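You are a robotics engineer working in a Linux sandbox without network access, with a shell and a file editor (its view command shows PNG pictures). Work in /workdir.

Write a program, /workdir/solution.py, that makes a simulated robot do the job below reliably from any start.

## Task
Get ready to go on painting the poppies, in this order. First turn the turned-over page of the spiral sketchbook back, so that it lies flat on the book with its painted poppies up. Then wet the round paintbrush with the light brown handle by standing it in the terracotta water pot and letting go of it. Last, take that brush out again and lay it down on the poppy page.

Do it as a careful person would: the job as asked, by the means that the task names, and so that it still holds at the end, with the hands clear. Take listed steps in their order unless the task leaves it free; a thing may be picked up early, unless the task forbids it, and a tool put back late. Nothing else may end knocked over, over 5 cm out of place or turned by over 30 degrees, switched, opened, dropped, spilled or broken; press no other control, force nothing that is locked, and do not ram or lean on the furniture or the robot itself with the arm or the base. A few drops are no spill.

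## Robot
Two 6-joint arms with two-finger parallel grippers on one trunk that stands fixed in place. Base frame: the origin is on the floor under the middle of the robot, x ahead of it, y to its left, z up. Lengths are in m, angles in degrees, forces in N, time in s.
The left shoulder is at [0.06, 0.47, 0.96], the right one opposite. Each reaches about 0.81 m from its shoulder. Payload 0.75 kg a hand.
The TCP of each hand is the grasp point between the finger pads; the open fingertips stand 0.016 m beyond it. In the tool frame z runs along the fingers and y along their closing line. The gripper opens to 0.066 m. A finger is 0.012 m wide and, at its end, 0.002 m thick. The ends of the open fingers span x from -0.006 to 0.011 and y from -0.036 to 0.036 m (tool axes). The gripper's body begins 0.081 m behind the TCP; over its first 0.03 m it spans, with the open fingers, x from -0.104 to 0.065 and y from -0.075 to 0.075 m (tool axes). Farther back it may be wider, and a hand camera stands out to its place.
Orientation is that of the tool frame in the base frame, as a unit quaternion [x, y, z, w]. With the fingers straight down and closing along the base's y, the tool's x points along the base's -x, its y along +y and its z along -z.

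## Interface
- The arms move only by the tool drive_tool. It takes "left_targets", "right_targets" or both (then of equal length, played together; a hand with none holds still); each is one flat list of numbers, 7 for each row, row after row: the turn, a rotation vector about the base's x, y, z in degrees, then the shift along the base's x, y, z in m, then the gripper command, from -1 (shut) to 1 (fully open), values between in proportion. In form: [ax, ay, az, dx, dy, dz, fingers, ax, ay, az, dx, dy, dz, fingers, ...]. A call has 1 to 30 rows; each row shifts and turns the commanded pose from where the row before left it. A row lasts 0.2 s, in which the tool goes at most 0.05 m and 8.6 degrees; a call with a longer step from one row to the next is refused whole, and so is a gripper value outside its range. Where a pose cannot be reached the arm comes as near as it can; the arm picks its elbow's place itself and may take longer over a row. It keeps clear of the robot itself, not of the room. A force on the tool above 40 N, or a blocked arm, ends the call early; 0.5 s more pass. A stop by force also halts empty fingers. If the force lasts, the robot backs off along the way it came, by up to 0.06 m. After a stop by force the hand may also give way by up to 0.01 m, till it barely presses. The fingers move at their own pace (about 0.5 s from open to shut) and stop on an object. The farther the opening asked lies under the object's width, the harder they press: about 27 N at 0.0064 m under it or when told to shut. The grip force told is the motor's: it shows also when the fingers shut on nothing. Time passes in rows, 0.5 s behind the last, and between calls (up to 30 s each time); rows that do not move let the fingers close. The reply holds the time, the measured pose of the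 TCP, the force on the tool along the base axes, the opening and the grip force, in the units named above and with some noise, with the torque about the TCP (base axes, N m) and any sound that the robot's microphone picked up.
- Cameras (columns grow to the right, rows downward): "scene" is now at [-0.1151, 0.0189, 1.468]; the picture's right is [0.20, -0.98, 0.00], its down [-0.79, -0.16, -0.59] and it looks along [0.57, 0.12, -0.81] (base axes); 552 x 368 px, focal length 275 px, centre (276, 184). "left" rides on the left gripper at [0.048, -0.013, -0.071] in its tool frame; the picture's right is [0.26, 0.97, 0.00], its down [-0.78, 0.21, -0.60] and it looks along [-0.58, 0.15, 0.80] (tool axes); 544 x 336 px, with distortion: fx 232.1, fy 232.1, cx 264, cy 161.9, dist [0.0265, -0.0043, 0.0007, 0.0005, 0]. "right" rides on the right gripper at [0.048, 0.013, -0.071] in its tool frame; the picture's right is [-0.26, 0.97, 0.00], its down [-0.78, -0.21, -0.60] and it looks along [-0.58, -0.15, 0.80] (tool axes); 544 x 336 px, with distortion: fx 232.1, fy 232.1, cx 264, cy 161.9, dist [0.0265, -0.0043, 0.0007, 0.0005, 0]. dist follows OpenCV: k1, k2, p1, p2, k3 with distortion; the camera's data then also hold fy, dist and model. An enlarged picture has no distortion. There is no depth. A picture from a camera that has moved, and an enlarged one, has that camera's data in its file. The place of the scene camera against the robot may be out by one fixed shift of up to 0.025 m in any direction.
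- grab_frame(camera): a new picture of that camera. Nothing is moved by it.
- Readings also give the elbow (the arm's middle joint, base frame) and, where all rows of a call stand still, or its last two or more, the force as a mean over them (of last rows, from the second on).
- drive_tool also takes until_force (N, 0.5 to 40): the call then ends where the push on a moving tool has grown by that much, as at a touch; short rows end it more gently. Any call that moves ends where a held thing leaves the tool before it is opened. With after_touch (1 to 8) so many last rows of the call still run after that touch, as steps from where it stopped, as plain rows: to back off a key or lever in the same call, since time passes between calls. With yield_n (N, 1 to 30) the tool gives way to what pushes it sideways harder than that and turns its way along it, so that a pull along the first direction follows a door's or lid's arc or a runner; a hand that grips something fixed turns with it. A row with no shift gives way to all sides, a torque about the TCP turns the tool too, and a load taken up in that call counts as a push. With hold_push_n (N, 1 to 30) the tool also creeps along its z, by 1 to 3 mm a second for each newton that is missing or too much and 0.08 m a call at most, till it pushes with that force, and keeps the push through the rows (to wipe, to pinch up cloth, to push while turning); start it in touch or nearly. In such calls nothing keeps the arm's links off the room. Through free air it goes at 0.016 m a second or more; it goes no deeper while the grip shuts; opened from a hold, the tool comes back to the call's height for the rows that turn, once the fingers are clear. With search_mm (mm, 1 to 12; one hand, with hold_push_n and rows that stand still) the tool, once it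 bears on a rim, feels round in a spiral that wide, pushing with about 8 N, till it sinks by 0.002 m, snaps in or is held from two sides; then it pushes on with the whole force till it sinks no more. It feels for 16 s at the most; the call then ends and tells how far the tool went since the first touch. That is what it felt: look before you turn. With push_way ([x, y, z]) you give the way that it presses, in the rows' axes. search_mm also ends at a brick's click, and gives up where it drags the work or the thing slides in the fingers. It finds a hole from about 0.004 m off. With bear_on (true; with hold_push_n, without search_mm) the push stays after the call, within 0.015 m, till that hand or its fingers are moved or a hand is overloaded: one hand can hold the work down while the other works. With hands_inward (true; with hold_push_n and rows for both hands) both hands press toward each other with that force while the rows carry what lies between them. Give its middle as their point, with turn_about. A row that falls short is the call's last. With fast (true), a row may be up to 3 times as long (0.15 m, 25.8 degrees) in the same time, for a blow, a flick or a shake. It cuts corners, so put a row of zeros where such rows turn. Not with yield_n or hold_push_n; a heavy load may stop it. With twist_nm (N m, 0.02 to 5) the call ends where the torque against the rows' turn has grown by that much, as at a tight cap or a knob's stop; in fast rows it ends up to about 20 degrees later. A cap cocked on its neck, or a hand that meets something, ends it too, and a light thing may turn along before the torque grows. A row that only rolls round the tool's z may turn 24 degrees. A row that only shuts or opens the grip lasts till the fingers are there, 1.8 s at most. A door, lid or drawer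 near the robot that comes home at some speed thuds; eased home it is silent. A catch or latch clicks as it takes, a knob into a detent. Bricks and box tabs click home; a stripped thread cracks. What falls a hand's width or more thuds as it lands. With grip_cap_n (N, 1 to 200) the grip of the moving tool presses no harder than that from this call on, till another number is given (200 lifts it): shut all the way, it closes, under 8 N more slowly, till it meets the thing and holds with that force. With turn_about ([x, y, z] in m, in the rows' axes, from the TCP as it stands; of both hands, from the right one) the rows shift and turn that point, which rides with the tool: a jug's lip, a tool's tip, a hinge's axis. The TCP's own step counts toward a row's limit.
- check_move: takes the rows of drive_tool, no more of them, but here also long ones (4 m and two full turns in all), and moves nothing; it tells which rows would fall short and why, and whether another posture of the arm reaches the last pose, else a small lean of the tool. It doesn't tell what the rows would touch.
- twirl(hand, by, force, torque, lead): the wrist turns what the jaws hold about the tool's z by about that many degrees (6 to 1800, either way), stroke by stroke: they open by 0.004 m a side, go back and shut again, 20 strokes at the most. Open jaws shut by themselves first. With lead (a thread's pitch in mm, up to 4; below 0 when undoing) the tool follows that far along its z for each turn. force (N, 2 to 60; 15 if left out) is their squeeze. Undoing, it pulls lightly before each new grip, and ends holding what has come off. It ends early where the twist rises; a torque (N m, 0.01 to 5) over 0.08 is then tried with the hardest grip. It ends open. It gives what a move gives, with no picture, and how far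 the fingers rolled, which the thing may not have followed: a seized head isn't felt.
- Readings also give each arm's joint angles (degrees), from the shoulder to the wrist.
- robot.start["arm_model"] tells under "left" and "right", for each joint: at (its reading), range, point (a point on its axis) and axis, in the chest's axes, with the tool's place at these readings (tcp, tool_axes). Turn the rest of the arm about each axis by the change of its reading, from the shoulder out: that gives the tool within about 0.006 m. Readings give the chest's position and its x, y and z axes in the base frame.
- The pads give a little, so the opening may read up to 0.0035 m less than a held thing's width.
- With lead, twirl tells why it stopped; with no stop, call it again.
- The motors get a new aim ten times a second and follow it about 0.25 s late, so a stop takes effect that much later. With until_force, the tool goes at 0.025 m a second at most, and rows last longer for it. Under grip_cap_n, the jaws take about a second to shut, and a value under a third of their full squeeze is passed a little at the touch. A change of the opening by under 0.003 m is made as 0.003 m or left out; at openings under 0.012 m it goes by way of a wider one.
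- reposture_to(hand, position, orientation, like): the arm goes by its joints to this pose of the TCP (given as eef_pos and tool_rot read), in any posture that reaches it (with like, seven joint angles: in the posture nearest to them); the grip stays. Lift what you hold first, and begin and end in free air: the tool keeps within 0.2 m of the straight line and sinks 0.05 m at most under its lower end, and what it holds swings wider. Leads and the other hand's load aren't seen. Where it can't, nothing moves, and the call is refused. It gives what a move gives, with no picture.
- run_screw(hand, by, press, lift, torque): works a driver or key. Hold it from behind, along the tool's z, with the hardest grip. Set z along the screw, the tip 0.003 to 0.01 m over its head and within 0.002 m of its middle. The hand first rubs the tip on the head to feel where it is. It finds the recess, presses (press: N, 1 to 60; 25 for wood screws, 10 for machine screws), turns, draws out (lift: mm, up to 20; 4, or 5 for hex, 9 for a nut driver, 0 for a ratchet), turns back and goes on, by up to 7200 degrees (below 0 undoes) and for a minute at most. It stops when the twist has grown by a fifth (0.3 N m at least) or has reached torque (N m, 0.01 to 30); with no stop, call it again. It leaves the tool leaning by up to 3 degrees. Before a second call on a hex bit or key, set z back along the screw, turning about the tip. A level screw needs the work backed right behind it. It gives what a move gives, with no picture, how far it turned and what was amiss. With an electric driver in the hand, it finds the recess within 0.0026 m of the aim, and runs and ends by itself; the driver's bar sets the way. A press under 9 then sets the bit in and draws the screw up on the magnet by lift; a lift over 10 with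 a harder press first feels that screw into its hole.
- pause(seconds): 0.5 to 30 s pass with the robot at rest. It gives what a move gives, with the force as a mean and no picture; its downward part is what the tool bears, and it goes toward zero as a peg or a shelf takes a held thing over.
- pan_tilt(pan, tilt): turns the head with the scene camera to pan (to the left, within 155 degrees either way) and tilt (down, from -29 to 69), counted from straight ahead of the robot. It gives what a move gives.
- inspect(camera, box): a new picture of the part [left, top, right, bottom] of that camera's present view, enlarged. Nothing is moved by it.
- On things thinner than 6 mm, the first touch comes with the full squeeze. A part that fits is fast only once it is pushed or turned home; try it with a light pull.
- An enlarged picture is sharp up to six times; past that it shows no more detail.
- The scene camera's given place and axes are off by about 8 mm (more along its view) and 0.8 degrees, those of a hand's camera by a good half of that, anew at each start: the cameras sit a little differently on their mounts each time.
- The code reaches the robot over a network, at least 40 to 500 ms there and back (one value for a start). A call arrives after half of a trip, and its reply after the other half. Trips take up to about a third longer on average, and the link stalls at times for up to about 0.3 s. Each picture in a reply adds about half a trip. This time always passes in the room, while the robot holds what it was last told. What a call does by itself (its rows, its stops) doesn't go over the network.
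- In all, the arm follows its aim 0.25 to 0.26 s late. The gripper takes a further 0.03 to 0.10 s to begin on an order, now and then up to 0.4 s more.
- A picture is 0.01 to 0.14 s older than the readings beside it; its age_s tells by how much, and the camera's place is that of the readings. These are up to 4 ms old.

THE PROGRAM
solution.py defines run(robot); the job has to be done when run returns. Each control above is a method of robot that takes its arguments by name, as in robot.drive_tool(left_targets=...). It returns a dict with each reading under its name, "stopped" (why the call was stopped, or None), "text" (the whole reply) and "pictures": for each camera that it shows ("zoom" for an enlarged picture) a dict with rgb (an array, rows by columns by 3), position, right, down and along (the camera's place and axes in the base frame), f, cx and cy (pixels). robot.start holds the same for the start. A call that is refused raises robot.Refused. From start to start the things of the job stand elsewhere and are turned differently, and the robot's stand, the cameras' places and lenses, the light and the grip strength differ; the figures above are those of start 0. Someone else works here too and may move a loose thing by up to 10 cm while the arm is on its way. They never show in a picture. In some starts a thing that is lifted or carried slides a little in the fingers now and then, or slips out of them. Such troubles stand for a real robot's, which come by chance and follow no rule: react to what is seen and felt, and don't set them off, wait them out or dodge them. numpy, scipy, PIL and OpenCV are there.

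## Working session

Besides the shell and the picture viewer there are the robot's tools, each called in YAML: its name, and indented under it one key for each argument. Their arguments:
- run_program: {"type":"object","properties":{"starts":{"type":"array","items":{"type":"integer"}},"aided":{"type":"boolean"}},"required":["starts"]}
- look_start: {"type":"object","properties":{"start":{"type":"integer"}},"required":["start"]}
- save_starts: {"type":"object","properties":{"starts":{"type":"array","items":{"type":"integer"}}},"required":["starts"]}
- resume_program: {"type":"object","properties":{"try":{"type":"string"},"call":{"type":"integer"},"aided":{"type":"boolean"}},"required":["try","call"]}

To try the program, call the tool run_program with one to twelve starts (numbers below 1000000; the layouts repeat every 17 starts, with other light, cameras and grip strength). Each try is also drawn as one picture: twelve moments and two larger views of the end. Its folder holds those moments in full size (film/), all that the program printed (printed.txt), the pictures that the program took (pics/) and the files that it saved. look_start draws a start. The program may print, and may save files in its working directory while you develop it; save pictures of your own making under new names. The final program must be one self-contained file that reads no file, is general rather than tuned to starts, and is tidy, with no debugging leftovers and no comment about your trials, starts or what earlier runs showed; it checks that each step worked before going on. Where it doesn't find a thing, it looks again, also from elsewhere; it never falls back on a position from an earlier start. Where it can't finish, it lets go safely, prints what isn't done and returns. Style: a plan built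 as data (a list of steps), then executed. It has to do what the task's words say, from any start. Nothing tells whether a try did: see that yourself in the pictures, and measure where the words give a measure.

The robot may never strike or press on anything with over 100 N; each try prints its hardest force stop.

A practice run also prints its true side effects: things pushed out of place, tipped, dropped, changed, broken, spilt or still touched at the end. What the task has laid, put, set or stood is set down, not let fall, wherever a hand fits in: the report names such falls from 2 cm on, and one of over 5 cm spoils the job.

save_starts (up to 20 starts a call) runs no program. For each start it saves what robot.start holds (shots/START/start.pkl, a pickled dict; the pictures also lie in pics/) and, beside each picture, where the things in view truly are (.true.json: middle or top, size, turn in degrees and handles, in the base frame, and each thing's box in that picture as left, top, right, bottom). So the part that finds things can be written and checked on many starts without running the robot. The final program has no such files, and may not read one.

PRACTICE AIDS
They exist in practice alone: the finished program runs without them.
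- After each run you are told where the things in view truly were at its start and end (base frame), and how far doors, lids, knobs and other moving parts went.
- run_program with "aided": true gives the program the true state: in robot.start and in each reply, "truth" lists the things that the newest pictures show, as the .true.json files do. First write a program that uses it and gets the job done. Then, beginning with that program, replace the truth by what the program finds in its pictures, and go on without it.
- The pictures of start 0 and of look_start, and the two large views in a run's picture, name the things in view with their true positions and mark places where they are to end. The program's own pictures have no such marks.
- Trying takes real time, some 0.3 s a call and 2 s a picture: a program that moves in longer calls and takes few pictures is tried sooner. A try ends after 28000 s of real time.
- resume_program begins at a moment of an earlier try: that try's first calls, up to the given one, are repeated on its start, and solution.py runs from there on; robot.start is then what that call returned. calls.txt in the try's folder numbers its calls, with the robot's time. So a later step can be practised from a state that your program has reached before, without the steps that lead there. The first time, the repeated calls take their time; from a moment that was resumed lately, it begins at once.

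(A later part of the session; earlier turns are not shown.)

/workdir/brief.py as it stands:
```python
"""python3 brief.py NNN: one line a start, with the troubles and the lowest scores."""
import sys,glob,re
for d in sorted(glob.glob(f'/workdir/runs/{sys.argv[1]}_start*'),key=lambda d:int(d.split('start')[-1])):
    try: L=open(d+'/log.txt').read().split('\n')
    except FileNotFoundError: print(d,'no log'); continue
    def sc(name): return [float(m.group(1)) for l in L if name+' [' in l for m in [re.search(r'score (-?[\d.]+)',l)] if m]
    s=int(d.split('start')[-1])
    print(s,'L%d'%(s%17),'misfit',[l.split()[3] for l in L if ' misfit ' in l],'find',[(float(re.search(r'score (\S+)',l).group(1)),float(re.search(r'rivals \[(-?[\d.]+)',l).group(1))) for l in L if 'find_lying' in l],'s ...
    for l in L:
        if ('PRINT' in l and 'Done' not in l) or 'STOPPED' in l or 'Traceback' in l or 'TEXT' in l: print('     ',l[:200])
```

run_program:
  starts: [101,102,103,104,105,106]

```text
start 101: the program ran to its end; ended at 254 s after 177 calls; force stops 0; side effects: none; picture: runs/017_start101/film.png
truly, at the start (base frame, m): poppy page middle [0.437, 0.105, 0.811], turned to 152.0 degrees (shut 0.0, open 160.0); round paintbrush middle [0.602, -0.29, 0.753], turned -90.0 degrees; terracotta water pot middle [0.549, -0.385, 0.795], turned -175.0 degrees; sketchbook middle [0.534, -0.072, 0.761], turned -61.0 degrees; palette lid middle [0.466, 0.212, 0.754], turned -84.0 degrees; paint palette middle [0.467, 0.217, 0.765], turned -84.0 degrees
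truly, at the end (base frame, m): poppy page middle [0.539, -0.083, 0.765], turned to -0.0 degrees (shut 0.0, open 160.0); round paintbrush middle [0.541, -0.084, 0.77], turned 90.0 degrees; terracotta water pot middle [0.549, -0.385, 0.795], turned -175.0 degrees; sketchbook middle [0.534, -0.072, 0.761], turned -61.0 degrees; dryer switch middle [0.536, -0.548, 0.795], slid to -0.0 (shut 0.0, open 0.012); pencil sketch middle [0.514, 0.491, 0.75], its own corners [[0.397, 0.63, 0.751], [0.422, 0.334, 0.75], [0.631, 0.352, 0.75], [0.606, 0.648, 0.75]], 100% lying open
truly, parts that move: poppy page turns from 0 (shut) to 160 (open) degrees: 152 at the start, -0 to 152 on the way, -0 at the end; dryer switch slides from 0 (shut) to 12 (open) mm: -0 at the start, -0 to -0 on the way, -0 at the end; bamboo slats turns from 115 (shut) to 0 (open) degrees: 115.5 at the start, 115.5 to 115.5 on the way, 115.5 at the end; bamboo slats turns from 62 (shut) to 0 (open) degrees: 62.3 at the start, 62.3 to 62.3 on the way, 62.3 at the end; bamboo slats turns from 30 (shut) to 0 (open) degrees: 2.3 at the start, 2.3 to 2.3 on the way, 2.3 at the end; bamboo slats turns from 30 (shut) to 0 (open) degrees: 0 at the start, 0 to 0 on the way, 0 at the end; bamboo slats turns from 34 (shut) to 0 (open) degrees: 33.7 at the start, 33.7 to 33.7 on the way, 33.7 at the end; bamboo slats turns from 30 (shut) to 0 (open) degrees: -0 at the start, -0 to -0 on the way, -0 at the end
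Done: the page is turned back, and the wetted brush lies on it.

start 102: the program ran to its end; ended at 244 s after 175 calls; force stops 0; side effects: none; picture: runs/017_start102/film.png
truly, at the start (base frame, m): poppy page middle [0.387, 0.155, 0.811], turned to 152.0 degrees (shut 0.0, open 160.0); round paintbrush middle [0.552, -0.24, 0.753], turned -90.0 degrees; terracotta water pot middle [0.398, -0.291, 0.795], turned -100.0 degrees; sketchbook middle [0.484, -0.022, 0.761], turned -61.0 degrees; dryer switch middle [0.486, -0.498, 0.795], slid to -0.0 (shut 0.0, open 0.012); cordless hair dryer middle [0.486, -0.539, 0.779], turned -90.0 degrees; palette lid middle [0.416, 0.262, 0.754], turned -84.0 degrees; paint palette middle [0.417, 0.267, 0.765], turned -84.0 degrees; poppy study card middle [0.65, -0.33, 0.75], turned -86.0 degrees
truly, at the end (base frame, m): poppy page middle [0.49, -0.028, 0.765], turned to -0.0 degrees (shut 0.0, open 160.0); round paintbrush middle [0.486, -0.026, 0.77], turned 90.0 degrees; terracotta water pot middle [0.398, -0.291, 0.795], turned -100.0 degrees; sketchbook middle [0.485, -0.017, 0.761], turned -62.0 degrees; dryer switch middle [0.486, -0.498, 0.795], slid to -0.0 (shut 0.0, open 0.012); pencil sketch middle [0.464, 0.541, 0.75], its own corners [[0.347, 0.68, 0.751], [0.372, 0.384, 0.75], [0.581, 0.402, 0.75], [0.556, 0.698, 0.75]], 100% lying open; cordless hair dryer middle [0.486, -0.539, 0.779], turned -90.0 degrees; paint palette middle [0.417, 0.267, 0.765], turned -84.0 degrees
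truly, parts that move: poppy page turns from 0 (shut) to 160 (open) degrees: 152 at the start, -0 to 152 on the way, -0 at the end; dryer switch slides from 0 (shut) to 12 (open) mm: -0 at the start, -0 to -0 on the way, -0 at the end; bamboo slats turns from 115 (shut) to 0 (open) degrees: 115.5 at the start, 115.5 to 115.5 on the way, 115.5 at the end; bamboo slats turns from 62 (shut) to 0 (open) degrees: 62.3 at the start, 62.3 to 62.3 on the way, 62.3 at the end; bamboo slats turns from 30 (shut) to 0 (open) degrees: 2.3 at the start, 2.3 to 2.3 on the way, 2.3 at the end; bamboo slats turns from 30 (shut) to 0 (open) degrees: 0 at the start, 0 to 0 on the way, 0 at the end; bamboo slats turns from 34 (shut) to 0 (open) degrees: 33.7 at the start, 33.7 to 33.7 on the way, 33.7 at the end; bamboo slats turns from 30 (shut) to 0 (open) degrees: -0 at the start, -0 to -0 on the way, -0 at the end
Done: the page is turned back, and the wetted brush lies on it.

start 103: the program ran to its end; ended at 291 s after 205 calls; force stops 1, the hardest at 40 N; side effects: none; picture: runs/017_start103/film.png
truly, at the start (base frame, m): poppy page middle [0.437, 0.155, 0.811], turned to 152.0 degrees (shut 0.0, open 160.0); round paintbrush middle [0.602, -0.24, 0.753], turned -90.0 degrees; terracotta water pot middle [0.463, -0.344, 0.795], turned 72.0 degrees; sketchbook middle [0.534, -0.022, 0.761], turned -61.0 degrees; palette lid middle [0.466, 0.262, 0.754], turned -84.0 degrees; paint palette middle [0.467, 0.267, 0.765], turned -84.0 degrees
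truly, at the end (base frame, m): poppy page middle [0.539, -0.033, 0.765], turned to -0.0 degrees (shut 0.0, open 160.0); round paintbrush middle [0.535, -0.03, 0.769], turned 90.0 degrees; terracotta water pot middle [0.463, -0.344, 0.795], turned 72.0 degrees; sketchbook middle [0.534, -0.022, 0.761], turned -61.0 degrees; dryer switch middle [0.536, -0.498, 0.795], slid to -0.0 (shut 0.0, open 0.012); pencil sketch middle [0.514, 0.541, 0.75], its own corners [[0.397, 0.68, 0.751], [0.422, 0.384, 0.75], [0.631, 0.402, 0.75], [0.606, 0.698, 0.75]], 100% lying open; paint palette middle [0.467, 0.267, 0.765], turned -84.0 degrees
truly, parts that move: poppy page turns from 0 (shut) to 160 (open) degrees: 152 at the start, -0 to 152 on the way, -0 at the end; dryer switch slides from 0 (shut) to 12 (open) mm: -0 at the start, -0 to -0 on the way, -0 at the end; bamboo slats turns from 115 (shut) to 0 (open) degrees: 115.5 at the start, 115.5 to 115.5 on the way, 115.5 at the end; bamboo slats turns from 62 (shut) to 0 (open) degrees: 62.3 at the start, 62.3 to 62.3 on the way, 62.3 at the end; bamboo slats turns from 30 (shut) to 0 (open) degrees: 2.3 at the start, 2.3 to 2.3 on the way, 2.3 at the end; bamboo slats turns from 30 (shut) to 0 (open) degrees: 0 at the start, 0 to 0 on the way, 0 at the end; bamboo slats turns from 34 (shut) to 0 (open) degrees: 33.7 at the start, 33.7 to 33.7 on the way, 33.7 at the end; bamboo slats turns from 30 (shut) to 0 (open) degrees: -0 at the start, -0 to -0 on the way, -0 at the end
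Could not take the brush by its handle: the right arm did not get through: stopped in row 1 (right hand): the force on the tool passed its limit at 40 N (the readings are from after the stop); the commanded pose is now the measured one
Done: the page is turned back, and the wetted brush lies on it.

start 104: the program ran to its end; ended at 265 s after 179 calls; force stops 0; side effects: none; picture: runs/017_start104/film.png
truly, at the start (base frame, m): poppy page middle [0.487, 0.105, 0.811], turned to 152.0 degrees (shut 0.0, open 160.0); round paintbrush middle [0.652, -0.29, 0.753], turned -90.0 degrees; terracotta water pot middle [0.565, -0.383, 0.795], turned -70.0 degrees; sketchbook middle [0.584, -0.072, 0.761], turned -61.0 degrees; palette lid middle [0.516, 0.212, 0.754], turned -84.0 degrees; paint palette middle [0.517, 0.217, 0.765], turned -84.0 degrees
truly, at the end (base frame, m): poppy page middle [0.589, -0.082, 0.765], turned to -0.0 degrees (shut 0.0, open 160.0); round paintbrush middle [0.588, -0.072, 0.77], turned 105.0 degrees; terracotta water pot middle [0.565, -0.383, 0.795], turned -70.0 degrees; sketchbook middle [0.584, -0.072, 0.761], turned -61.0 degrees
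truly, parts that move: poppy page turns from 0 (shut) to 160 (open) degrees: 152 at the start, -0 to 152 on the way, -0 at the end; dryer switch slides from 0 (shut) to 12 (open) mm: -0 at the start, -0 to -0 on the way, -0 at the end; bamboo slats turns from 115 (shut) to 0 (open) degrees: 115.5 at the start, 115.5 to 115.5 on the way, 115.5 at the end; bamboo slats turns from 62 (shut) to 0 (open) degrees: 62.3 at the start, 62.3 to 62.3 on the way, 62.3 at the end; bamboo slats turns from 30 (shut) to 0 (open) degrees: 2.3 at the start, 2.3 to 2.3 on the way, 2.3 at the end; bamboo slats turns from 30 (shut) to 0 (open) degrees: 0 at the start, 0 to 0 on the way, 0 at the end; bamboo slats turns from 34 (shut) to 0 (open) degrees: 33.7 at the start, 33.7 to 33.7 on the way, 33.7 at the end; bamboo slats turns from 30 (shut) to 0 (open) degrees: -0 at the start, -0 to -0 on the way, -0 at the end
Done: the page is turned back, and the wetted brush lies on it.

start 105: the program ran to its end; ended at 284 s after 183 calls; force stops 0; side effects: none; picture: runs/017_start105/film.png
truly, at the start (base frame, m): poppy page middle [0.487, 0.155, 0.811], turned to 152.0 degrees (shut 0.0, open 160.0); round paintbrush middle [0.652, -0.24, 0.753], turned -90.0 degrees; terracotta water pot middle [0.513, -0.347, 0.795], turned 43.0 degrees; sketchbook middle [0.584, -0.022, 0.761], turned -61.0 degrees
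truly, at the end (base frame, m): poppy page middle [0.589, -0.032, 0.765], turned to -0.0 degrees (shut 0.0, open 160.0); round paintbrush middle [0.591, -0.05, 0.77], turned -75.0 degrees; terracotta water pot middle [0.513, -0.347, 0.795], turned 43.0 degrees; sketchbook middle [0.584, -0.021, 0.761], turned -62.0 degrees
truly, parts that move: poppy page turns from 0 (shut) to 160 (open) degrees: 152 at the start, -0 to 152 on the way, -0 at the end; dryer switch slides from 0 (shut) to 12 (open) mm: -0 at the start, -0 to -0 on the way, -0 at the end; bamboo slats turns from 62 (shut) to 0 (open) degrees: 62.3 at the start, 62.3 to 62.3 on the way, 62.3 at the end; bamboo slats turns from 30 (shut) to 0 (open) degrees: 2.3 at the start, 2.3 to 2.3 on the way, 2.3 at the end; bamboo slats turns from 30 (shut) to 0 (open) degrees: 0 at the start, 0 to 0 on the way, 0 at the end; bamboo slats turns from 34 (shut) to 0 (open) degrees: 33.7 at the start, 33.7 to 33.7 on the way, 33.7 at the end; bamboo slats turns from 115 (shut) to 0 (open) degrees: 115.5 at the start, 115.5 to 115.5 on the way, 115.5 at the end; bamboo slats turns from 30 (shut) to 0 (open) degrees: -0 at the start, -0 to -0 on the way, -0 at the end
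Done: the page is turned back, and the wetted brush lies on it.

start 106: the program ran to its end; ended at 255 s after 180 calls; force stops 0; side effects: none; picture: runs/017_start106/film.png
truly, at the start (base frame, m): poppy page middle [0.437, 0.155, 0.811], turned to 152.0 degrees (shut 0.0, open 160.0); round paintbrush middle [0.602, -0.24, 0.753], turned -90.0 degrees; terracotta water pot middle [0.546, -0.36, 0.795], turned -84.0 degrees; sketchbook middle [0.534, -0.022, 0.761], turned -61.0 degrees; palette lid middle [0.466, 0.262, 0.754], turned -84.0 degrees; paint palette middle [0.467, 0.267, 0.765], turned -84.0 degrees
truly, at the end (base frame, m): poppy page middle [0.54, -0.032, 0.765], turned to -0.0 degrees (shut 0.0, open 160.0); round paintbrush middle [0.535, -0.028, 0.77], turned 90.0 degrees; terracotta water pot middle [0.546, -0.36, 0.795], turned -84.0 degrees; sketchbook middle [0.534, -0.021, 0.761], turned -61.0 degrees; dryer switch middle [0.536, -0.498, 0.795], slid to -0.0 (shut 0.0, open 0.012)
truly, parts that move: poppy page turns from 0 (shut) to 160 (open) degrees: 152 at the start, -0 to 152 on the way, -0 at the end; dryer switch slides from 0 (shut) to 12 (open) mm: -0 at the start, -0 to -0 on the way, -0 at the end; bamboo slats turns from 115 (shut) to 0 (open) degrees: 115.5 at the start, 115.5 to 115.5 on the way, 115.5 at the end; bamboo slats turns from 62 (shut) to 0 (open) degrees: 62.3 at the start, 62.3 to 62.3 on the way, 62.3 at the end; bamboo slats turns from 30 (shut) to 0 (open) degrees: 2.3 at the start, 2.3 to 2.3 on the way, 2.3 at the end; bamboo slats turns from 30 (shut) to 0 (open) degrees: 0 at the start, 0 to 0 on the way, 0 at the end; bamboo slats turns from 34 (shut) to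 0 (open) degrees: 33.7 at the start, 33.7 to 33.7 on the way, 33.7 at the end; bamboo slats turns from 30 (shut) to 0 (open) degrees: -0 at the start, -0 to -0 on the way, -0 at the end
Done: the page is turned back, and the wetted brush lies on it.
```

```bash
cd /workdir && python3 brief.py 017 && ls runs | tail -8 && wc -l src/*.py
```

```text
101 L16 misfit ['0.2316'] find [(0.655, 0.316), (0.665, 0.295), (0.558, 0.295)] stand [0.714, 0.705] held [0.45, 0.418, 0.734, 0.673, 0.11] w ['4.0', '3.6', '3.2']
102 L0 misfit ['0.2635'] find [(0.619, 0.23), (0.619, 0.235), (0.424, 0.227)] stand [0.677, 0.679] held [0.732, 0.438, 0.855, 0.634, -0.064] w ['5.6', '3.3', '3.0']
103 L1 misfit ['0.2890'] find [(0.609, 0.306), (0.615, 0.241), (0.635, 0.281), (0.499, 0.311)] stand [0.732, 0.733] held [0.745, 0.354, 0.808, 0.609, 0.179] w ['5.8', '3.5', '2.9']
       182.4 #118     TEXT ['stops so far: 1, the hardest at 40 N', 'stopped in row 1 (right hand): the force on the tool passed its limit at 40 N (the readings are from after the stop); the commanded pose 
       182.4 #118     STOPPED stopped in row 1 (right hand): the force on the tool passed its limit at 40 N (the readings are from after the stop); the commanded pose is now the measured one
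       182.4 #118 PRINT Could not take the brush by its handle: the right arm did not get through: stopped in row 1 (right hand): the force on the tool passed its limit at 40 N (the readings are from after 
       183.4 #119     TEXT ['stops so far: 1, the hardest at 40 N']
       184.9 #120     TEXT ['stops so far: 1, the hardest at 40 N']
       191.5 #121     TEXT ['stops so far: 1, the hardest at 40 N']
       192.7 #122     TEXT ['stops so far: 1, the hardest at 40 N']
       194.3 #123     TEXT ['stops so far: 1, the hardest at 40 N']
       197.0 #126     TEXT ['stops so far: 1, the hardest at 40 N']
       198.6 #127     TEXT ['stops so far: 1, the hardest at 40 N']
       205.0 #135     TEXT ['stops so far: 1, the hardest at 40 N']
       211.7 #136     TEXT ['stops so far: 1, the hardest at 40 N']
       212.7 #137     TEXT ['stops so far: 1, the hardest at 40 N']
       214.5 #141     TEXT ['stops so far: 1, the hardest at 40 N']
       216.2 #142     TEXT ['stops so far: 1, the hardest at 40 N']
       217.0 #143     TEXT ['stops so far: 1, the hardest at 40 N']
       217.8 #144     TEXT ['stops so far: 1, the hardest at 40 N']
       218.5 #145     TEXT ['stops so far: 1, the hardest at 40 N']
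       219.3 #146     TEXT ['stops so far: 1, the hardest at 40 N']
       220.1 #147     TEXT ['stops so far: 1, the hardest at 40 N']
       220.8 #148     TEXT ['stops so far: 1, the hardest at 40 N']
       221.8 #149     TEXT ['stops so far: 1, the hardest at 40 N']
       224.2 #150     TEXT ['stops so far: 1, the hardest at 40 N']
       229.4 #153     TEXT ['stops so far: 1, the hardest at 40 N']
       234.1 #157     TEXT ['stops so far: 1, the hardest at 40 N']
       235.0 #158     TEXT ['stops so far: 1, the hardest at 40 N']
       236.0 #159     TEXT ['stops so far: 1, the hardest at 40 N']
       236.9 #160     TEXT ['stops so far: 1, the hardest at 40 N']
       237.9 #161     TEXT ['stops so far: 1, the hardest at 40 N']
       239.3 #163     TEXT ['stops so far: 1, the hardest at 40 N']
       241.0 #164     TEXT ['stops so far: 1, the hardest at 40 N']
       242.2 #165     TEXT ['stops so far: 1, the hardest at 40 N']
       248.0 #170     TEXT ['stops so far: 1, the hardest at 40 N']
       250.7 #174     TEXT ['stops so far: 1, the hardest at 40 N']
       252.5 #175     TEXT ['stops so far: 1, the hardest at 40 N']
       253.7 #176     TEXT ['stops so far: 1, the hardest at 40 N']
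       257.0 #177     TEXT ['stops so far: 1, the hardest at 40 N']
       263.7 #180     TEXT ['stops so far: 1, the hardest at 40 N']
       267.1 #186     TEXT ['stops so far: 1, the hardest at 40 N']
       267.8 #187     TEXT ['stops so far: 1, the hardest at 40 N']
       268.6 #188     TEXT ['stops so far: 1, the hardest at 40 N']
       269.4 #189     TEXT ['stops so far: 1, the hardest at 40 N']
       270.1 #190     TEXT ['stops so far: 1, the hardest at 40 N']
       270.9 #191     TEXT ['stops so far: 1, the hardest at 40 N']
       271.9 #192     TEXT ['stops so far: 1, the hardest at 40 N']
       273.0 #193     TEXT ['stops so far: 1, the hardest at 40 N']
       275.0 #194     TEXT ['stops so far: 1, the hardest at 40 N']
       276.1 #195     TEXT ['stops so far: 1, the hardest at 40 N']
       277.1 #196     TEXT ['stops so far: 1, the hardest at 40 N']
       283.7 #197     TEXT ['stops so far: 1, the hardest at 40 N']
       286.8 #198     TEXT ['stops so far: 1, the hardest at 40 N']
104 L2 misfit ['0.2682'] find [(0.602, 0.311), (0.607, 0.279), (0.53, 0.278)] stand [0.669, 0.629] held [0.609, 0.445, 0.806, 0.621, 0.242] w ['4.0', '3.5', '3.0']
105 L3 misfit ['0.2596'] find [(0.558, 0.32), (0.556, 0.328), (0.411, 0.322)] stand [0.753, 0.734] held [0.826, 0.189, 0.777, 0.614, 0.316] w ['5.4', '3.8', '3.2']
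106 L4 misfit ['0.2818'] find [(0.622, 0.269), (0.626, 0.263), (0.496, 0.256)] stand [0.123, 0.127, 0.718, 0.692] held [0.418, 0.692, 0.711, 0.623, 0.134] w ['4.2', '3.6', '2.9']
016_start13
016_start7
017_start101
017_start102
017_start103
017_start104
017_start105
017_start106
  281 src/a_base.py
  295 src/b_cam.py
  348 src/c_find.py
  242 src/d_plan.py
  391 src/e_job.py
 1557 total
```

```bash
cd /workdir && cat src/a_base.py
```

```text
"""Turn the poppy page back, wet the round brush in the pot, and lay it on the page.

The left hand raises the page; the right hand brings it down and handles the brush.
Lengths are in m and angles in degrees.  A pose is a pair (position, rotation matrix)
in the base frame.
"""
from collections import namedtuple
from functools import cache, cached_property
from itertools import product

import cv2
import numpy as np
from scipy.optimize import least_squares
from scipy.spatial.transform import Rotation

UP = np.array([0.0, 0.0, 1.0])


class Trouble(Exception):
    """A step did not go as it should."""


# ---------------------------------------------------------------- geometry

def norm(v):
    return float(np.sqrt(np.dot(v, v)))


def unit(v):
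    return np.asarray(v, float) / norm(v)


def cross(a, b):
    return np.array([a[1] * b[2] - a[2] * b[1], a[2] * b[0] - a[0] * b[2], a[0] * b[1] - a[1] * b[0]])


def sin(angle):
    return np.sin(np.radians(angle))


def cos(angle):
    return np.cos(np.radians(angle))


def heading(angle):
    """The level unit vector (or vectors) that far to the left of straight ahead."""
    return np.stack([cos(angle), sin(angle), np.zeros(np.shape(angle))], -1)


def bearing(v):
    return np.degrees(np.arctan2(v[1], v[0]))


def wrap(angle):
    return (angle + 180) % 360 - 180


def spin(vector):
    """The rotation matrix of a rotation vector."""
    return cv2.Rodrigues(np.radians(np.asarray(vector, float)))[0]


def spin_between(start, end):
    return Rotation.from_matrix(end @ start.T).as_rotvec(degrees=True)


def angle_about(a, b, axis):
    return np.degrees(np.arctan2(cross(a, b) @ axis, a @ b - (a @ axis) * (b @ axis)))


def tool(yaw=0.0, pitch=0.0, roll=0.0):
    """Fingers down, swung forward by pitch, headed by yaw and rolled about themselves."""
    return spin([0, 0, yaw]) @ spin([0, 180 - pitch, 0]) @ spin([0, 0, roll])


def between(a, b, step, turn):
    """Evenly spaced poses after a, up to b."""
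    shift, swing = b[0] - a[0], spin_between(a[1], b[1])
    n = int(max(1, np.ceil(norm(shift) / step), np.ceil(norm(swing) / turn)))
    return [(a[0] + shift * k / n, spin(swing * k / n) @ a[1]) for k in range(1, n + 1)]


def shifted(pose, shift):
    return pose[0] + shift, pose[1]


class Kinematics:
    """One arm's six joints, from the model that the robot gives."""

    JOINTS = [0, 1, 3, 4, 5, 6]

    def __init__(self, start, side):
        model = start["arm_model"][side]
        chest, origin = np.array(start["chest axes"]).T, np.array(start["chest position"])
        self.zero = np.array(model["at"])[self.JOINTS]
        self.limits = np.array(model["range"])[self.JOINTS]
        self.points = np.array(model["point"])[self.JOINTS] @ chest.T + origin
        self.axes = np.array([unit(chest @ model["axis"][j]) for j in self.JOINTS])
        self.tcp = chest @ model["tcp"] + origin
        self.tool = Rotation.from_matrix(chest @ np.array(model["tool_axes"]).T).as_matrix()
        self.shoulder, elbow, wrist = self.points[[1, 2, 4]]
        self.upper, self.fore = elbow - self.shoulder, wrist - elbow
        self.hand = norm(self.tcp - wrist)
        self.reach = norm(self.upper) + norm(self.fore)

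    def forward(self, joints):
        rot, pos = np.eye(3), np.zeros(3)
        for axis, point, angle in zip(self.axes, self.points, joints - self.zero):
            turn = spin(axis * angle)
            pos, rot = pos + rot @ (point - turn @ point), rot @ turn
        return rot @ self.tcp + pos, rot @ self.tool

    def wrist(self, pose):
        """Where the wrist is at this pose, from the shoulder."""
        return pose[0] - self.hand * pose[1][:, 2] - self.shoulder

    def slack(self, pose):
        """How much farther the arm could stretch at this pose."""
        return self.reach - norm(self.wrist(pose))

    def inverse(self, pose):
        """The joints for a pose, elbow up and wrist bent downward; None beyond reach."""
        if self.slack(pose) <= 0:
            return None
        a, b, ax = norm(self.upper), norm(self.fore), self.axes
        wrist, wrist0 = self.wrist(pose), self.upper + self.fore
        inner = np.degrees(np.arccos(np.clip(
            (a * a + b * b - np.array([wrist0 @ wrist0, wrist @ wrist])) / (2 * a * b), -1, 1)))
        base = angle_about(wrist0, wrist, ax[0])
        elbow = np.sign(angle_about(self.upper, self.fore, ax[2])) * (inner[0] - inner[1])
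        turn1, turn3 = spin(ax[0] * base), spin(ax[2] * elbow)
        lift = angle_about(self.upper + turn3 @ self.fore, turn1.T @ wrist, ax[1])
        rest = (turn1 @ spin(ax[1] * lift) @ turn3).T @ pose[1] @ self.tool.T
        bent = angle_about(ax[3], ax[5], ax[4])
        bend = np.sign(bent) * np.degrees(np.arccos(np.clip(rest @ ax[5] @ ax[3], -1, 1))) - bent
        turn5 = spin(ax[4] * bend)
        twist = angle_about(turn5 @ ax[5], rest @ ax[5], ax[3])
        roll = angle_about(ax[4], (spin(ax[3] * twist) @ turn5).T @ rest @ ax[4], ax[5])
        return wrap(self.zero + [base, lift, elbow, twist, bend, roll])


# ---------------------------------------------------------------- the arms

FULL_OPENING = 0.066


class Arm:
    """Drives one arm.  Its poses are the true ones: readings corrected by the joints' offsets."""

    FRICTION = np.array([0.15, 1.1, 0.55, 0.2, 0.25, 0.25])  # how far each joint trails its aim

    def __init__(self, robot, side):
        self.robot, self.side = robot, side
        self.kin = Kinematics(robot.start, side)
        self.offsets = np.zeros(6)
        self.grip = 1.0
        self._read(robot.start)
        self._aim_at(self.reading)

    def _read(self, reply):
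        def get(name):
            return np.array(reply[f"{self.side}_{name}"])
        self.reading = get("eef_pos"), Rotation.from_quat(get("tool_rot")).as_matrix()
        self.joints, self.width = get("joint angles")[Kinematics.JOINTS], float(get("width"))
        self.force = get("ft_force")  # DEV

    def _aim_at(self, pose):
        """Note that the robot now aims at this pose."""
        self.aim, self.goal, self.lead = pose, self.joints, np.zeros(6)

    def corrected(self, pose, joints, offsets):
        """Where something on the hand is that is read at pose."""
        read, true = self.kin.forward(joints), self.kin.forward(joints + offsets)
        turn = true[1] @ read[1].T
        return true[0] + turn @ (pose[0] - read[0]), turn @ pose[1]

    @property
    def pose(self):
        return self.corrected(self.reading, self.joints, self.offsets)

    def ease(self, poses):
        """How well the arm gets through these poses: under 0 not at all, from 1 on easily."""
        worst, last = 1.0, None
        for pose in poses:
            joints = self.kin.inverse(pose)
            if joints is None:
                return -1.0
            joints = joints - self.offsets
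            room = np.minimum(joints - self.kin.limits[:, 0], self.kin.limits[:, 1] - joints).min()
            worst = min(worst, (self.kin.slack(pose) - 0.004) / 0.02, (room - 5) / 10, (joints[4] - 13) / 15)
            if worst < 0 or (last is not None and np.abs(joints - last).max() > 120):
                return -1.0
            last = joints
        return worst

    def _joints_for(self, pose):
        joints = self.kin.inverse(pose)
        if joints is None:
            raise Trouble("a pose is out of reach")
        return joints - self.offsets

    def _play(self, aims, still=1):
        rows = []
        for aim in aims:
            for part in between(self.aim, aim, 0.045, 8.0):
                rows.append([*spin_between(self.aim[1], part[1]), *(part[0] - self.aim[0]), self.grip])
                self.aim = part
        rows += [[0.0] * 6 + [self.grip]] * still
        for first in range(0, len(rows), 30):
            flat = [float(value) for row in rows[first:first + 30] for value in row]
            reply = self.robot.drive_tool(**{f"{self.side}_targets": flat})
            self._read(reply)
            if reply["stopped"] or "out of reach" in reply["text"]:
                self._aim_at(self.reading)
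                raise Trouble(f"the {self.side} arm did not get through: {reply['stopped'] or 'out of reach'}")

    def _move(self, way, still=1):
        """Take the joints through these readings, each aimed ahead by its sag and its friction."""
        aims = []
        for goal in way:
            self.lead = np.clip(self.lead + 10 * (goal - self.goal),
                                np.minimum(-self.FRICTION, self.lead), np.maximum(self.FRICTION, self.lead))
            self.goal, lever = goal, norm(self.kin.wrist(self.kin.forward(goal))[:2])
            aims.append(self.kin.forward(goal + self.lead - [0, 0.45 + 2.3 * lever, 0.35, 0, 0, 0]))
        self._play(aims, still)

    def park(self, pose):
        """Go to a pose in free air, after which the robot's aim is known exactly."""
        like = np.insert(self.kin.inverse(pose), 2, 0.0)
        self._read(self.robot.reposture_to(hand=self.side, position=pose[0].tolist(), like=like.tolist(),
                                           orientation=Rotation.from_matrix(pose[1]).as_quat().tolist()))
        self._aim_at(pose)

    def follow(self, poses, step=0.02):
        """Go through the poses along straight lines."""
        path = [self.kin.forward(self.goal + self.offsets)]
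        for pose in poses:
            path += between(path[-1], pose, step, 5.0)
        self._move([self._joints_for(pose) for pose in path[1:]])

    def travel(self, pose, clear):
        """Swing the joints to a pose, raised at the shoulder until clear approves of the way."""
        start, end = self.joints, self._joints_for(pose)
        count = int(max(2, np.abs(end - start).max() / 6, norm(pose[0] - self.pose[0]) / 0.03))
        for rise in range(0, 40, 2):
            way = np.linspace(start, end, count + 1) - [0, rise, 0, 0, 0, 0]
            if clear([self.kin.forward(joints + self.offsets) for joints in way]):
                self.goal, self.lead = start, np.zeros(6)
                return self._move([*way, end])
        raise Trouble("the arm finds no clear way")

    def settle(self, pose, within=0.002):
        """Make up for what is left of the joints' lag, until the hand stands at the pose."""
        self.goal = self._joints_for(pose)
        for _ in range(4):
            if norm(pose[0] - self.pose[0]) < within and norm(spin_between(pose[1], self.pose[1])) < 1:
                return
            miss = self.goal - self.joints
            pushed = np.clip(self.lead + 0.8 * miss, -self.FRICTION - 1, self.FRICTION + 1)
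            self.lead = np.clip(self.lead + 5 * miss, np.minimum(-self.FRICTION, pushed), np.maximum(self.FRICTION, pushed))
            self._move([self.goal])

    def touch_down(self, pose):
        """Sink in short steps until the hand rests on what it should meet at pose."""
        self.follow([shifted(pose, 0.014 * UP)], step=0.015)
        self.settle(shifted(pose, 0.014 * UP))
        for height in np.arange(0.008, -0.012, -0.0025):
            self._move([self._joints_for(shifted(pose, height * UP))], still=0)
            left = self.pose[0][2] - pose[0][2]
            DEV["log"]("  down", height * 1000, (self.pose[0] - pose[0]) * 1000, "F", self.force)  # DEV
            if left - height > 0.004:
                break
        if left > 0.007:
            raise Trouble("the hand meets something on its way down")

    def open_to(self, width):
        self.grip = min(2 * width / FULL_OPENING - 1, 1.0)
        self._play([], still=2)

    def wait(self, seconds):
        self._read(self.robot.pause(seconds=seconds))
```

```bash
cd /workdir && cat src/e_job.py
```

```text
# ---------------------------------------------------------------- the job

AREA = (0.2, 1.15), (-0.75, 0.45)  # the part of the room that is searched
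REST = {"left": (np.array([0.28, 0.48, 1.12]), tool()), "right": (np.array([0.24, -0.5, 1.12]), tool())}
# The heights of the following poses count from the table.
# Where the hand waits with the brush: over the table, but out of the scene camera's way.
ASIDE = np.array([0.52, -0.45, 0.22]), tool(0, 10, 0)
# Where the hand camera sees much of the table.
LOOKOUTS = [(np.array(place), tool(*turns)) for place, turns in (
    ([0.42, -0.42, 0.25], (0, 0, 0)), ([0.58, -0.36, 0.21], (-15, 20, 0)), ([0.55, -0.33, 0.2], (0, 15, -60)),
    ([0.62, -0.22, 0.19], (55, 35, -120)), ([0.47, -0.22, 0.19], (0, 5, 80)), ([0.48, -0.15, 0.21], (-20, 25, 0)))]


class Job:
    """What is known of the room, the steps of the job, and the looks that tell whether they worked."""

    def __init__(self, robot):
        self.left, self.arm = Arm(robot, "left"), Arm(robot, "right")
        self.eyes = Eyes(robot, self.arm)
        self.table = self.room = None
        self.brush = None  # where it was last seen, while it is not in the hand
        self.hold = None  # the brush in the tool frame, while it is in the hand
        self.placed = False  # the brush was set down where it is, and did not slip out of the hand
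        self.wetted = False
        self.out_of_view = self.up_to_date = False

    # -- what holds so far

    def hands_away(self):
        return self.out_of_view

    def calibrated(self):
        return self.eyes.errors.any()

    def things_found(self):
        return self.up_to_date

    def page_raised(self):
        return self.room is not None and self.room.book.angle < RAISED + 10

    def page_flat(self):
        return self.room is not None and self.room.book.angle == 0

    def standing(self):
        return self.brush is not None and self.brush.way[2] > 0.5

    def brush_ready(self):
        if self.wetted or self.standing():
            return True
        if self.hold:
            return bool(self.room.usable(self.arm, self.dips(), WIDE))
        return self.brush is not None and bool(self.room.usable(self.arm, handle_grasps(self.brush), NARROW))

    def brush_taken(self):
        return self.wetted or (self.hold is not None and self.brush_ready())

    def brush_wetted(self):
        return self.wetted

    def brush_taken_out(self):
        return self.brush_laid() or (self.wetted and self.hold is not None)

    def brush_laid(self):
        return (self.wetted and self.placed and self.page_flat() and not self.standing()
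                and self.room.book.covers(self.brush.points, -0.005).all())

    # -- moving

    def go(self, pose, arm=None, height=0.1):
        """Travel to a pose, at least that high over the table and clear of all that is known."""
        arm = arm or self.arm
        body = np.vstack([PALM, finger_points(FULL_OPENING), *([self.hold.points] if self.hold and arm is self.arm else [])])

        def clear(poses):
            swept = carried(poses, body)
            if swept[..., 2].min() < self.table + height:
                return False
            if self.standing() and np.linalg.norm(swept[..., None, :] - self.brush.points, axis=-1).min() < 0.025:
                return False
            return not self.room or (self.room.gap(swept) > 0.03 and not self.room.hits(swept - 0.015 * UP))

        arm.travel(pose, clear)

    def go_aside(self):
        self.go(shifted(ASIDE, self.table * UP) if self.hold else REST["right"], height=0.14)

    def best(self, options, width, what, arm=None, **settings):
        usable = self.room.usable(arm or self.arm, options, width, **settings)
        if not usable:
            raise Trouble(f"the arm finds no way to {what}")
        return usable[0].poses

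    def approach(self, plan, looks, arm=None):
        """Go to where the planned poses begin, look from there, and plan anew until the plan stays."""
        arm, poses = arm or self.arm, plan()
        for _ in range(4):
            self.go(poses[0], arm)
            arm.settle(poses[0], within=0.004)
            for look in looks:
                look()
            poses = plan()
            if apart(arm.pose, poses[0]) < 0.025:
                return poses
        raise Trouble("things do not stay where they are")

    # -- looking

    def overhead_of(self, view, centre, radius):
        return Overhead([view], [(middle - radius, middle + radius) for middle in centre[:2]], self.table)

    def overheads(self):
        """Views of the whole table: the scene camera's, then the hand camera's from here and there."""
        self.go_aside()
        yield Overhead(self.eyes.scene_tiles(AREA, self.table), AREA, self.table)
        for pose in LOOKOUTS:
            self.go(shifted(pose, self.table * UP), height=0.14)
            yield Overhead([self.eyes.hand()], AREA, self.table)

    def look_over_table(self):
        """Find the book, the pot and the brush anew, with the hand out of the way."""
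        if not self.hold:
            self.arm.open_to(FULL_OPENING)
        whole = book = pot = None
        for overhead in self.overheads():
            whole, book, pot = whole or overhead, book or find_book(overhead), pot or find_pot(overhead)
            if book and pot:
                self.room = Room(whole, book, pot)
                if self.feel_brush() or self.find_brush(overhead, overhead is whole):
                    self.up_to_date = True
                    return
        raise Trouble(f"the {'brush' if book and pot else 'pot' if book else 'sketchbook'} is not to be seen")

    def find_brush(self, overhead, from_scene):
        """Whether the brush shows, lying anywhere in the overhead view or standing in the pot."""
        lying, lying_score = find_lying(overhead, self.table + Brush.RADIUS)[0]
        view = self.eyes.scene(self.room.pot.foot + Pot.HEIGHT * UP, 0.12) if from_scene else self.eyes.hand()
        standing, standing_score = fit_standing([view], self.room.pot)
        if standing_score - 0.25 > max(lying_score - 0.35, 0):
            self.note_brush(standing)
        elif lying_score > 0.35:
            height = self.room.surface(lying.middle) + Brush.RADIUS
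            lying = Brush.lying(overhead.on_plane(overhead.project(lying.middle), height), bearing(lying.way))
            self.note_brush(fit_lying([overhead], lying, 0.002)[0])
        else:
            return False
        return True

    def note_brush(self, brush):
        self.brush = brush
        self.wetted = self.wetted or (self.placed and self.standing())

    def look_at_book(self):
        """See whether the book has been moved, unless the arm hides it."""
        middle = self.room.book.point(0.05 if self.room.book.angle else 0.11, 0)
        book = find_book(self.overhead_of(self.eyes.scene(middle, 0.28), middle, 0.4), self.room.book.angle)
        self.room.book = book or self.room.book

    def look_at_pot(self):
        """See whether the pot has been moved; tells whether it shows."""
        middle = self.room.pot.foot + 0.08 * UP
        pot = (find_pot(self.overhead_of(self.eyes.scene(middle, 0.17), middle, 0.3))
               or find_pot(self.overhead_of(self.eyes.hand(), middle, 0.3)))
        self.room.pot = pot or self.room.pot
        return pot is not None

    def need_pot(self):
        if not self.look_at_pot():
            raise Trouble("the pot is not where it was")

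    def look_at_brush(self):
        self.look_at_pot()
        views = [self.eyes.hand(), self.eyes.scene(self.brush.at(0.1), 0.1)]
        brush, score = fit_standing(views, self.room.pot) if self.standing() else fit_lying(views, self.brush, 0.006)
        if score < 0.3:
            raise Trouble("the brush is not where it was")
        self.note_brush(brush)

    def feel_brush(self):
        """Whether the brush is (still) between the fingers."""
        if not 0.0008 < self.arm.width < 0.012:
            self.hold = None
        return self.hold is not None

    def need_brush(self):
        if not self.feel_brush():
            raise Trouble("the brush is not in the hand")

    def look_at_hold(self):
        self.need_brush()
        views = [self.eyes.hand(), self.eyes.scene(self.hold.in_base(self.arm.pose).middle, 0.11)]
        hold, score = fit_held(views, self.arm.pose, self.hold)
        if score > 0.3:
            self.hold = hold

    # -- handling the brush

    def pinch(self):
        """Shut the fingers on the brush, which brings it into the plane between them."""
        self.arm.open_to(0.0)
        seen = self.brush.in_tool(self.arm.pose)
        self.brush, self.hold, self.placed = None, Brush(seen.tip * [1, 0, 1], unit(seen.way * [1, 0, 1])), False
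        self.need_brush()

    def let_go(self):
        self.need_brush()
        self.brush, self.hold, self.placed = self.hold.in_base(self.arm.pose), None, True
        self.arm.open_to(WIDE)

    def pick_up(self, grasps):
        """Take the lying brush with the best of the grasps that are offered for it."""
        self.arm.open_to(FULL_OPENING)
        hover, down = self.approach(lambda: self.best(grasps(self.brush), NARROW, "take the brush"), [self.look_at_brush])
        self.arm.open_to(NARROW)
        self.arm.touch_down(down)
        self.pinch()
        self.arm.follow([hover], step=0.012)

    def draw_out(self):
        """Take the brush that stands in the pot out of it."""
        _, grasp, *out = self.approach(
            lambda: self.best(standing_grasps(self.brush, self.room.pot), WIDE, "take the brush"), [self.look_at_brush])
        self.arm.open_to(WIDE)
        self.arm.follow([grasp], step=0.012)
        self.arm.settle(grasp)
        self.pinch()
        self.arm.follow(out, step=0.01)

    def put_down(self, spots):
        """Lay the held brush down in the best of the spots that are offered."""
        hover, down = self.approach(lambda: self.best(layings(self.hold, spots()), WIDE, "lay the brush down"),
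                                    [self.look_at_hold, self.look_at_book, self.look_at_pot])
        self.arm.touch_down(down)
        self.arm.follow([self.arm.pose])
        self.let_go()
        middle = self.brush.middle
        self.brush = Brush.lying(np.r_[middle[:2], self.room.surface(middle) + Brush.RADIUS], bearing(self.brush.way))
        self.arm.follow([hover], step=0.012)
        self.arm.open_to(FULL_OPENING)

    def dips(self):
        return dips(self.room.pot, self.hold, self.eyes.wide.pos)

    # -- the steps

    def make_way(self):
        """Back the hands off whatever they are at, and take them out of the scene camera's view."""
        if self.room:
            if not self.feel_brush() and self.arm.width < NARROW:
                self.arm.open_to(NARROW)
            for arm in (self.arm, self.left):
                back = shifted(arm.pose, 0.09 * UP if self.hold and arm is self.arm else -0.06 * arm.pose[1][:, 2])
                if arm.pose[0][2] < self.table + 0.22 and arm.ease([back]) >= 0:
                    arm.follow([back])
            self.go_aside()
            self.go(REST["left"], self.left)
        self.left.park(REST["left"])
        self.arm.park(self.arm.kin.forward(self.arm.joints) if self.hold else REST["right"])
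        self.out_of_view = True

    def survey(self):
        """Measure the table's height and the errors of the arm and the cameras."""
        for pan, tilt, self.table in ((-8, 45, 0.75), (0, 40, 0.8), (-15, 50, 0.7)):
            self.go_aside()
            self.eyes.aim_head(pan, tilt)
            overhead = Overhead(self.eyes.scene_tiles(AREA, self.table), AREA, self.table)
            book = find_book(overhead)
            if book is None:
                continue
            beside = overhead.points - book.hinge
            marks = Marks(overhead, (np.abs(beside @ book.along) < 0.2) & (beside @ heading(book.yaw) < 0.25))
            sightings = []
            for pose in LOOKOUTS:
                self.go(shifted(pose, self.table * UP), height=0.15)
                self.arm.wait(0.5)
                view = self.eyes.hand()
                found = marks.locate(view)
                DEV["log"]("marks", found and len(found[0]))  # DEV
                if found:
                    sightings.append(Sighting(view, self.arm.joints, self.arm.reading, *found))
            height = self.eyes.calibrate(sightings, self.table) if len(sightings) >= 4 else None
            DEV["log"]("table", height, self.arm.offsets)  # DEV
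            if height:
                self.table = height
                return
        raise Trouble("the cameras do not agree on the table")

    def raise_page(self):
        self.left.open_to(0.0)
        _, under, *arc = self.approach(
            lambda: self.best(page_lifts(self.room.book), 0.0, "raise the page", self.left, caution=0),
            [self.look_at_book], self.left)
        self.left.follow([under, *arc], step=0.015)
        self.left.settle(arc[-1])
        self.room.book = self.room.book._replace(angle=RAISED)

    def lower_page(self):
        hover, astride, *sweep, away = self.best(page_sweeps(self.room.book), FULL_OPENING, "turn the page", caution=0)
        self.go(hover)
        self.arm.settle(hover, within=0.004)
        self.arm.follow([astride])
        self.arm.follow(sweep[:-2], step=0.015)
        self.arm.follow([shifted(sweep[-1], 0.006 * UP)], step=0.01)
        self.arm.settle(sweep[-1])
        self.arm.follow([away], step=0.004)
        self.room.book = self.room.book._replace(angle=0.0)
        self.arm.follow([shifted(away, 0.05 * UP - 0.02 * self.room.book.along)])
        self.go(REST["left"], self.left)

    def ready_brush(self):
        """Lay the brush down in a place where its handle can be taken."""
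        spots = ready_spots(self.arm, self.room, self.arm.pose[0] if self.hold else self.brush.middle)
        if not self.hold:
            self.pick_up(lambda brush: grasps_toward(self.arm, self.room, brush, spots))
        self.put_down(lambda: spots)

    def take_by_handle(self):
        self.draw_out() if self.standing() else self.pick_up(handle_grasps)

    def stand_brush(self):
        over, inside, leaning = self.approach(
            lambda: self.best(self.dips(), WIDE, "put the brush in the pot"), [self.look_at_hold, self.need_pot])
        self.arm.follow([over, shifted(inside, 0.012 * UP), shifted(leaning, 0.006 * UP)], step=0.012)
        self.arm.settle(leaning)
        foot = self.room.pot.foot
        self.look_at_pot()
        if norm(self.room.pot.foot - foot) > 0.015:
            raise Trouble("the pot has moved")
        self.let_go()
        self.arm.follow([shifted(leaning, -0.05 * leaning[1][:, 2])], step=0.012)
        self.arm.open_to(FULL_OPENING)
        self.arm.wait(2.0)

    def take_out(self):
        self.draw_out() if self.standing() else self.pick_up(lying_grasps)

    def lay_on_page(self):
        self.put_down(lambda: page_spots(self.room.book))

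    def give_up(self):
        """Get the hands clear, having laid the brush on the bare table if it is in the hand."""
        self.make_way()
        if self.hold:
            spots = sorted(free_spots(self.room, self.arm.pose[0]), key=lambda entry: -entry[0])[:400]
            self.put_down(lambda: spots)
            self.go_aside()


# What is done, how its outcome is looked at, and what must hold after it.
Step = namedtuple("Step", "name act look done")

PLAN = [
    Step("move the hands out of the view", Job.make_way, None, Job.hands_away),
    Step("bring the cameras into line with the arm", Job.survey, None, Job.calibrated),
    Step("find the sketchbook, the pot and the brush", None, Job.look_over_table, Job.things_found),
    Step("raise the poppy page with the left hand", Job.raise_page, Job.look_at_book, Job.page_raised),
    Step("bring the page down with the right hand", Job.lower_page, Job.look_over_table, Job.page_flat),
    Step("lay the brush ready to be taken by its handle", Job.ready_brush, Job.look_at_brush, Job.brush_ready),
    Step("take the brush by its handle", Job.take_by_handle, Job.look_at_hold, Job.brush_taken),
    Step("stand the brush in the pot and let go of it", Job.stand_brush, Job.look_at_brush, Job.brush_wetted),
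    Step("take the brush out again", Job.take_out, Job.look_at_hold, Job.brush_taken_out),
    Step("lay the brush on the poppy page", Job.lay_on_page, Job.look_over_table, Job.brush_laid),
]
ATTEMPTS = 8


def run(robot):
    """Go through the plan; after trouble, look at the table anew and go on with what is not done."""
    job = Job(robot)
    for _ in range(ATTEMPTS):
        try:
            for step in PLAN:
                if not step.done(job):
                    DEV["log"]("==", step.name)  # DEV
                    for part in filter(None, (step.act, step.look)):
                        part(job)
                    if not step.done(job):
                        raise Trouble("it did not work")
            print("Done: the page is turned back, and the wetted brush lies on it.")
            return
        except (Trouble, robot.Refused) as trouble:
            print(f"Could not {step.name}: {trouble}")
            job.out_of_view = job.up_to_date = False
    print("Not done: " + "; ".join(step.name for step in PLAN[3:] if not step.done(job)))
    try:
        job.give_up()
    except (Trouble, robot.Refused) as trouble:
        print(f"Could not get the hands clear: {trouble}")


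DEV = {"log": lambda *a: None}  # DEV
```

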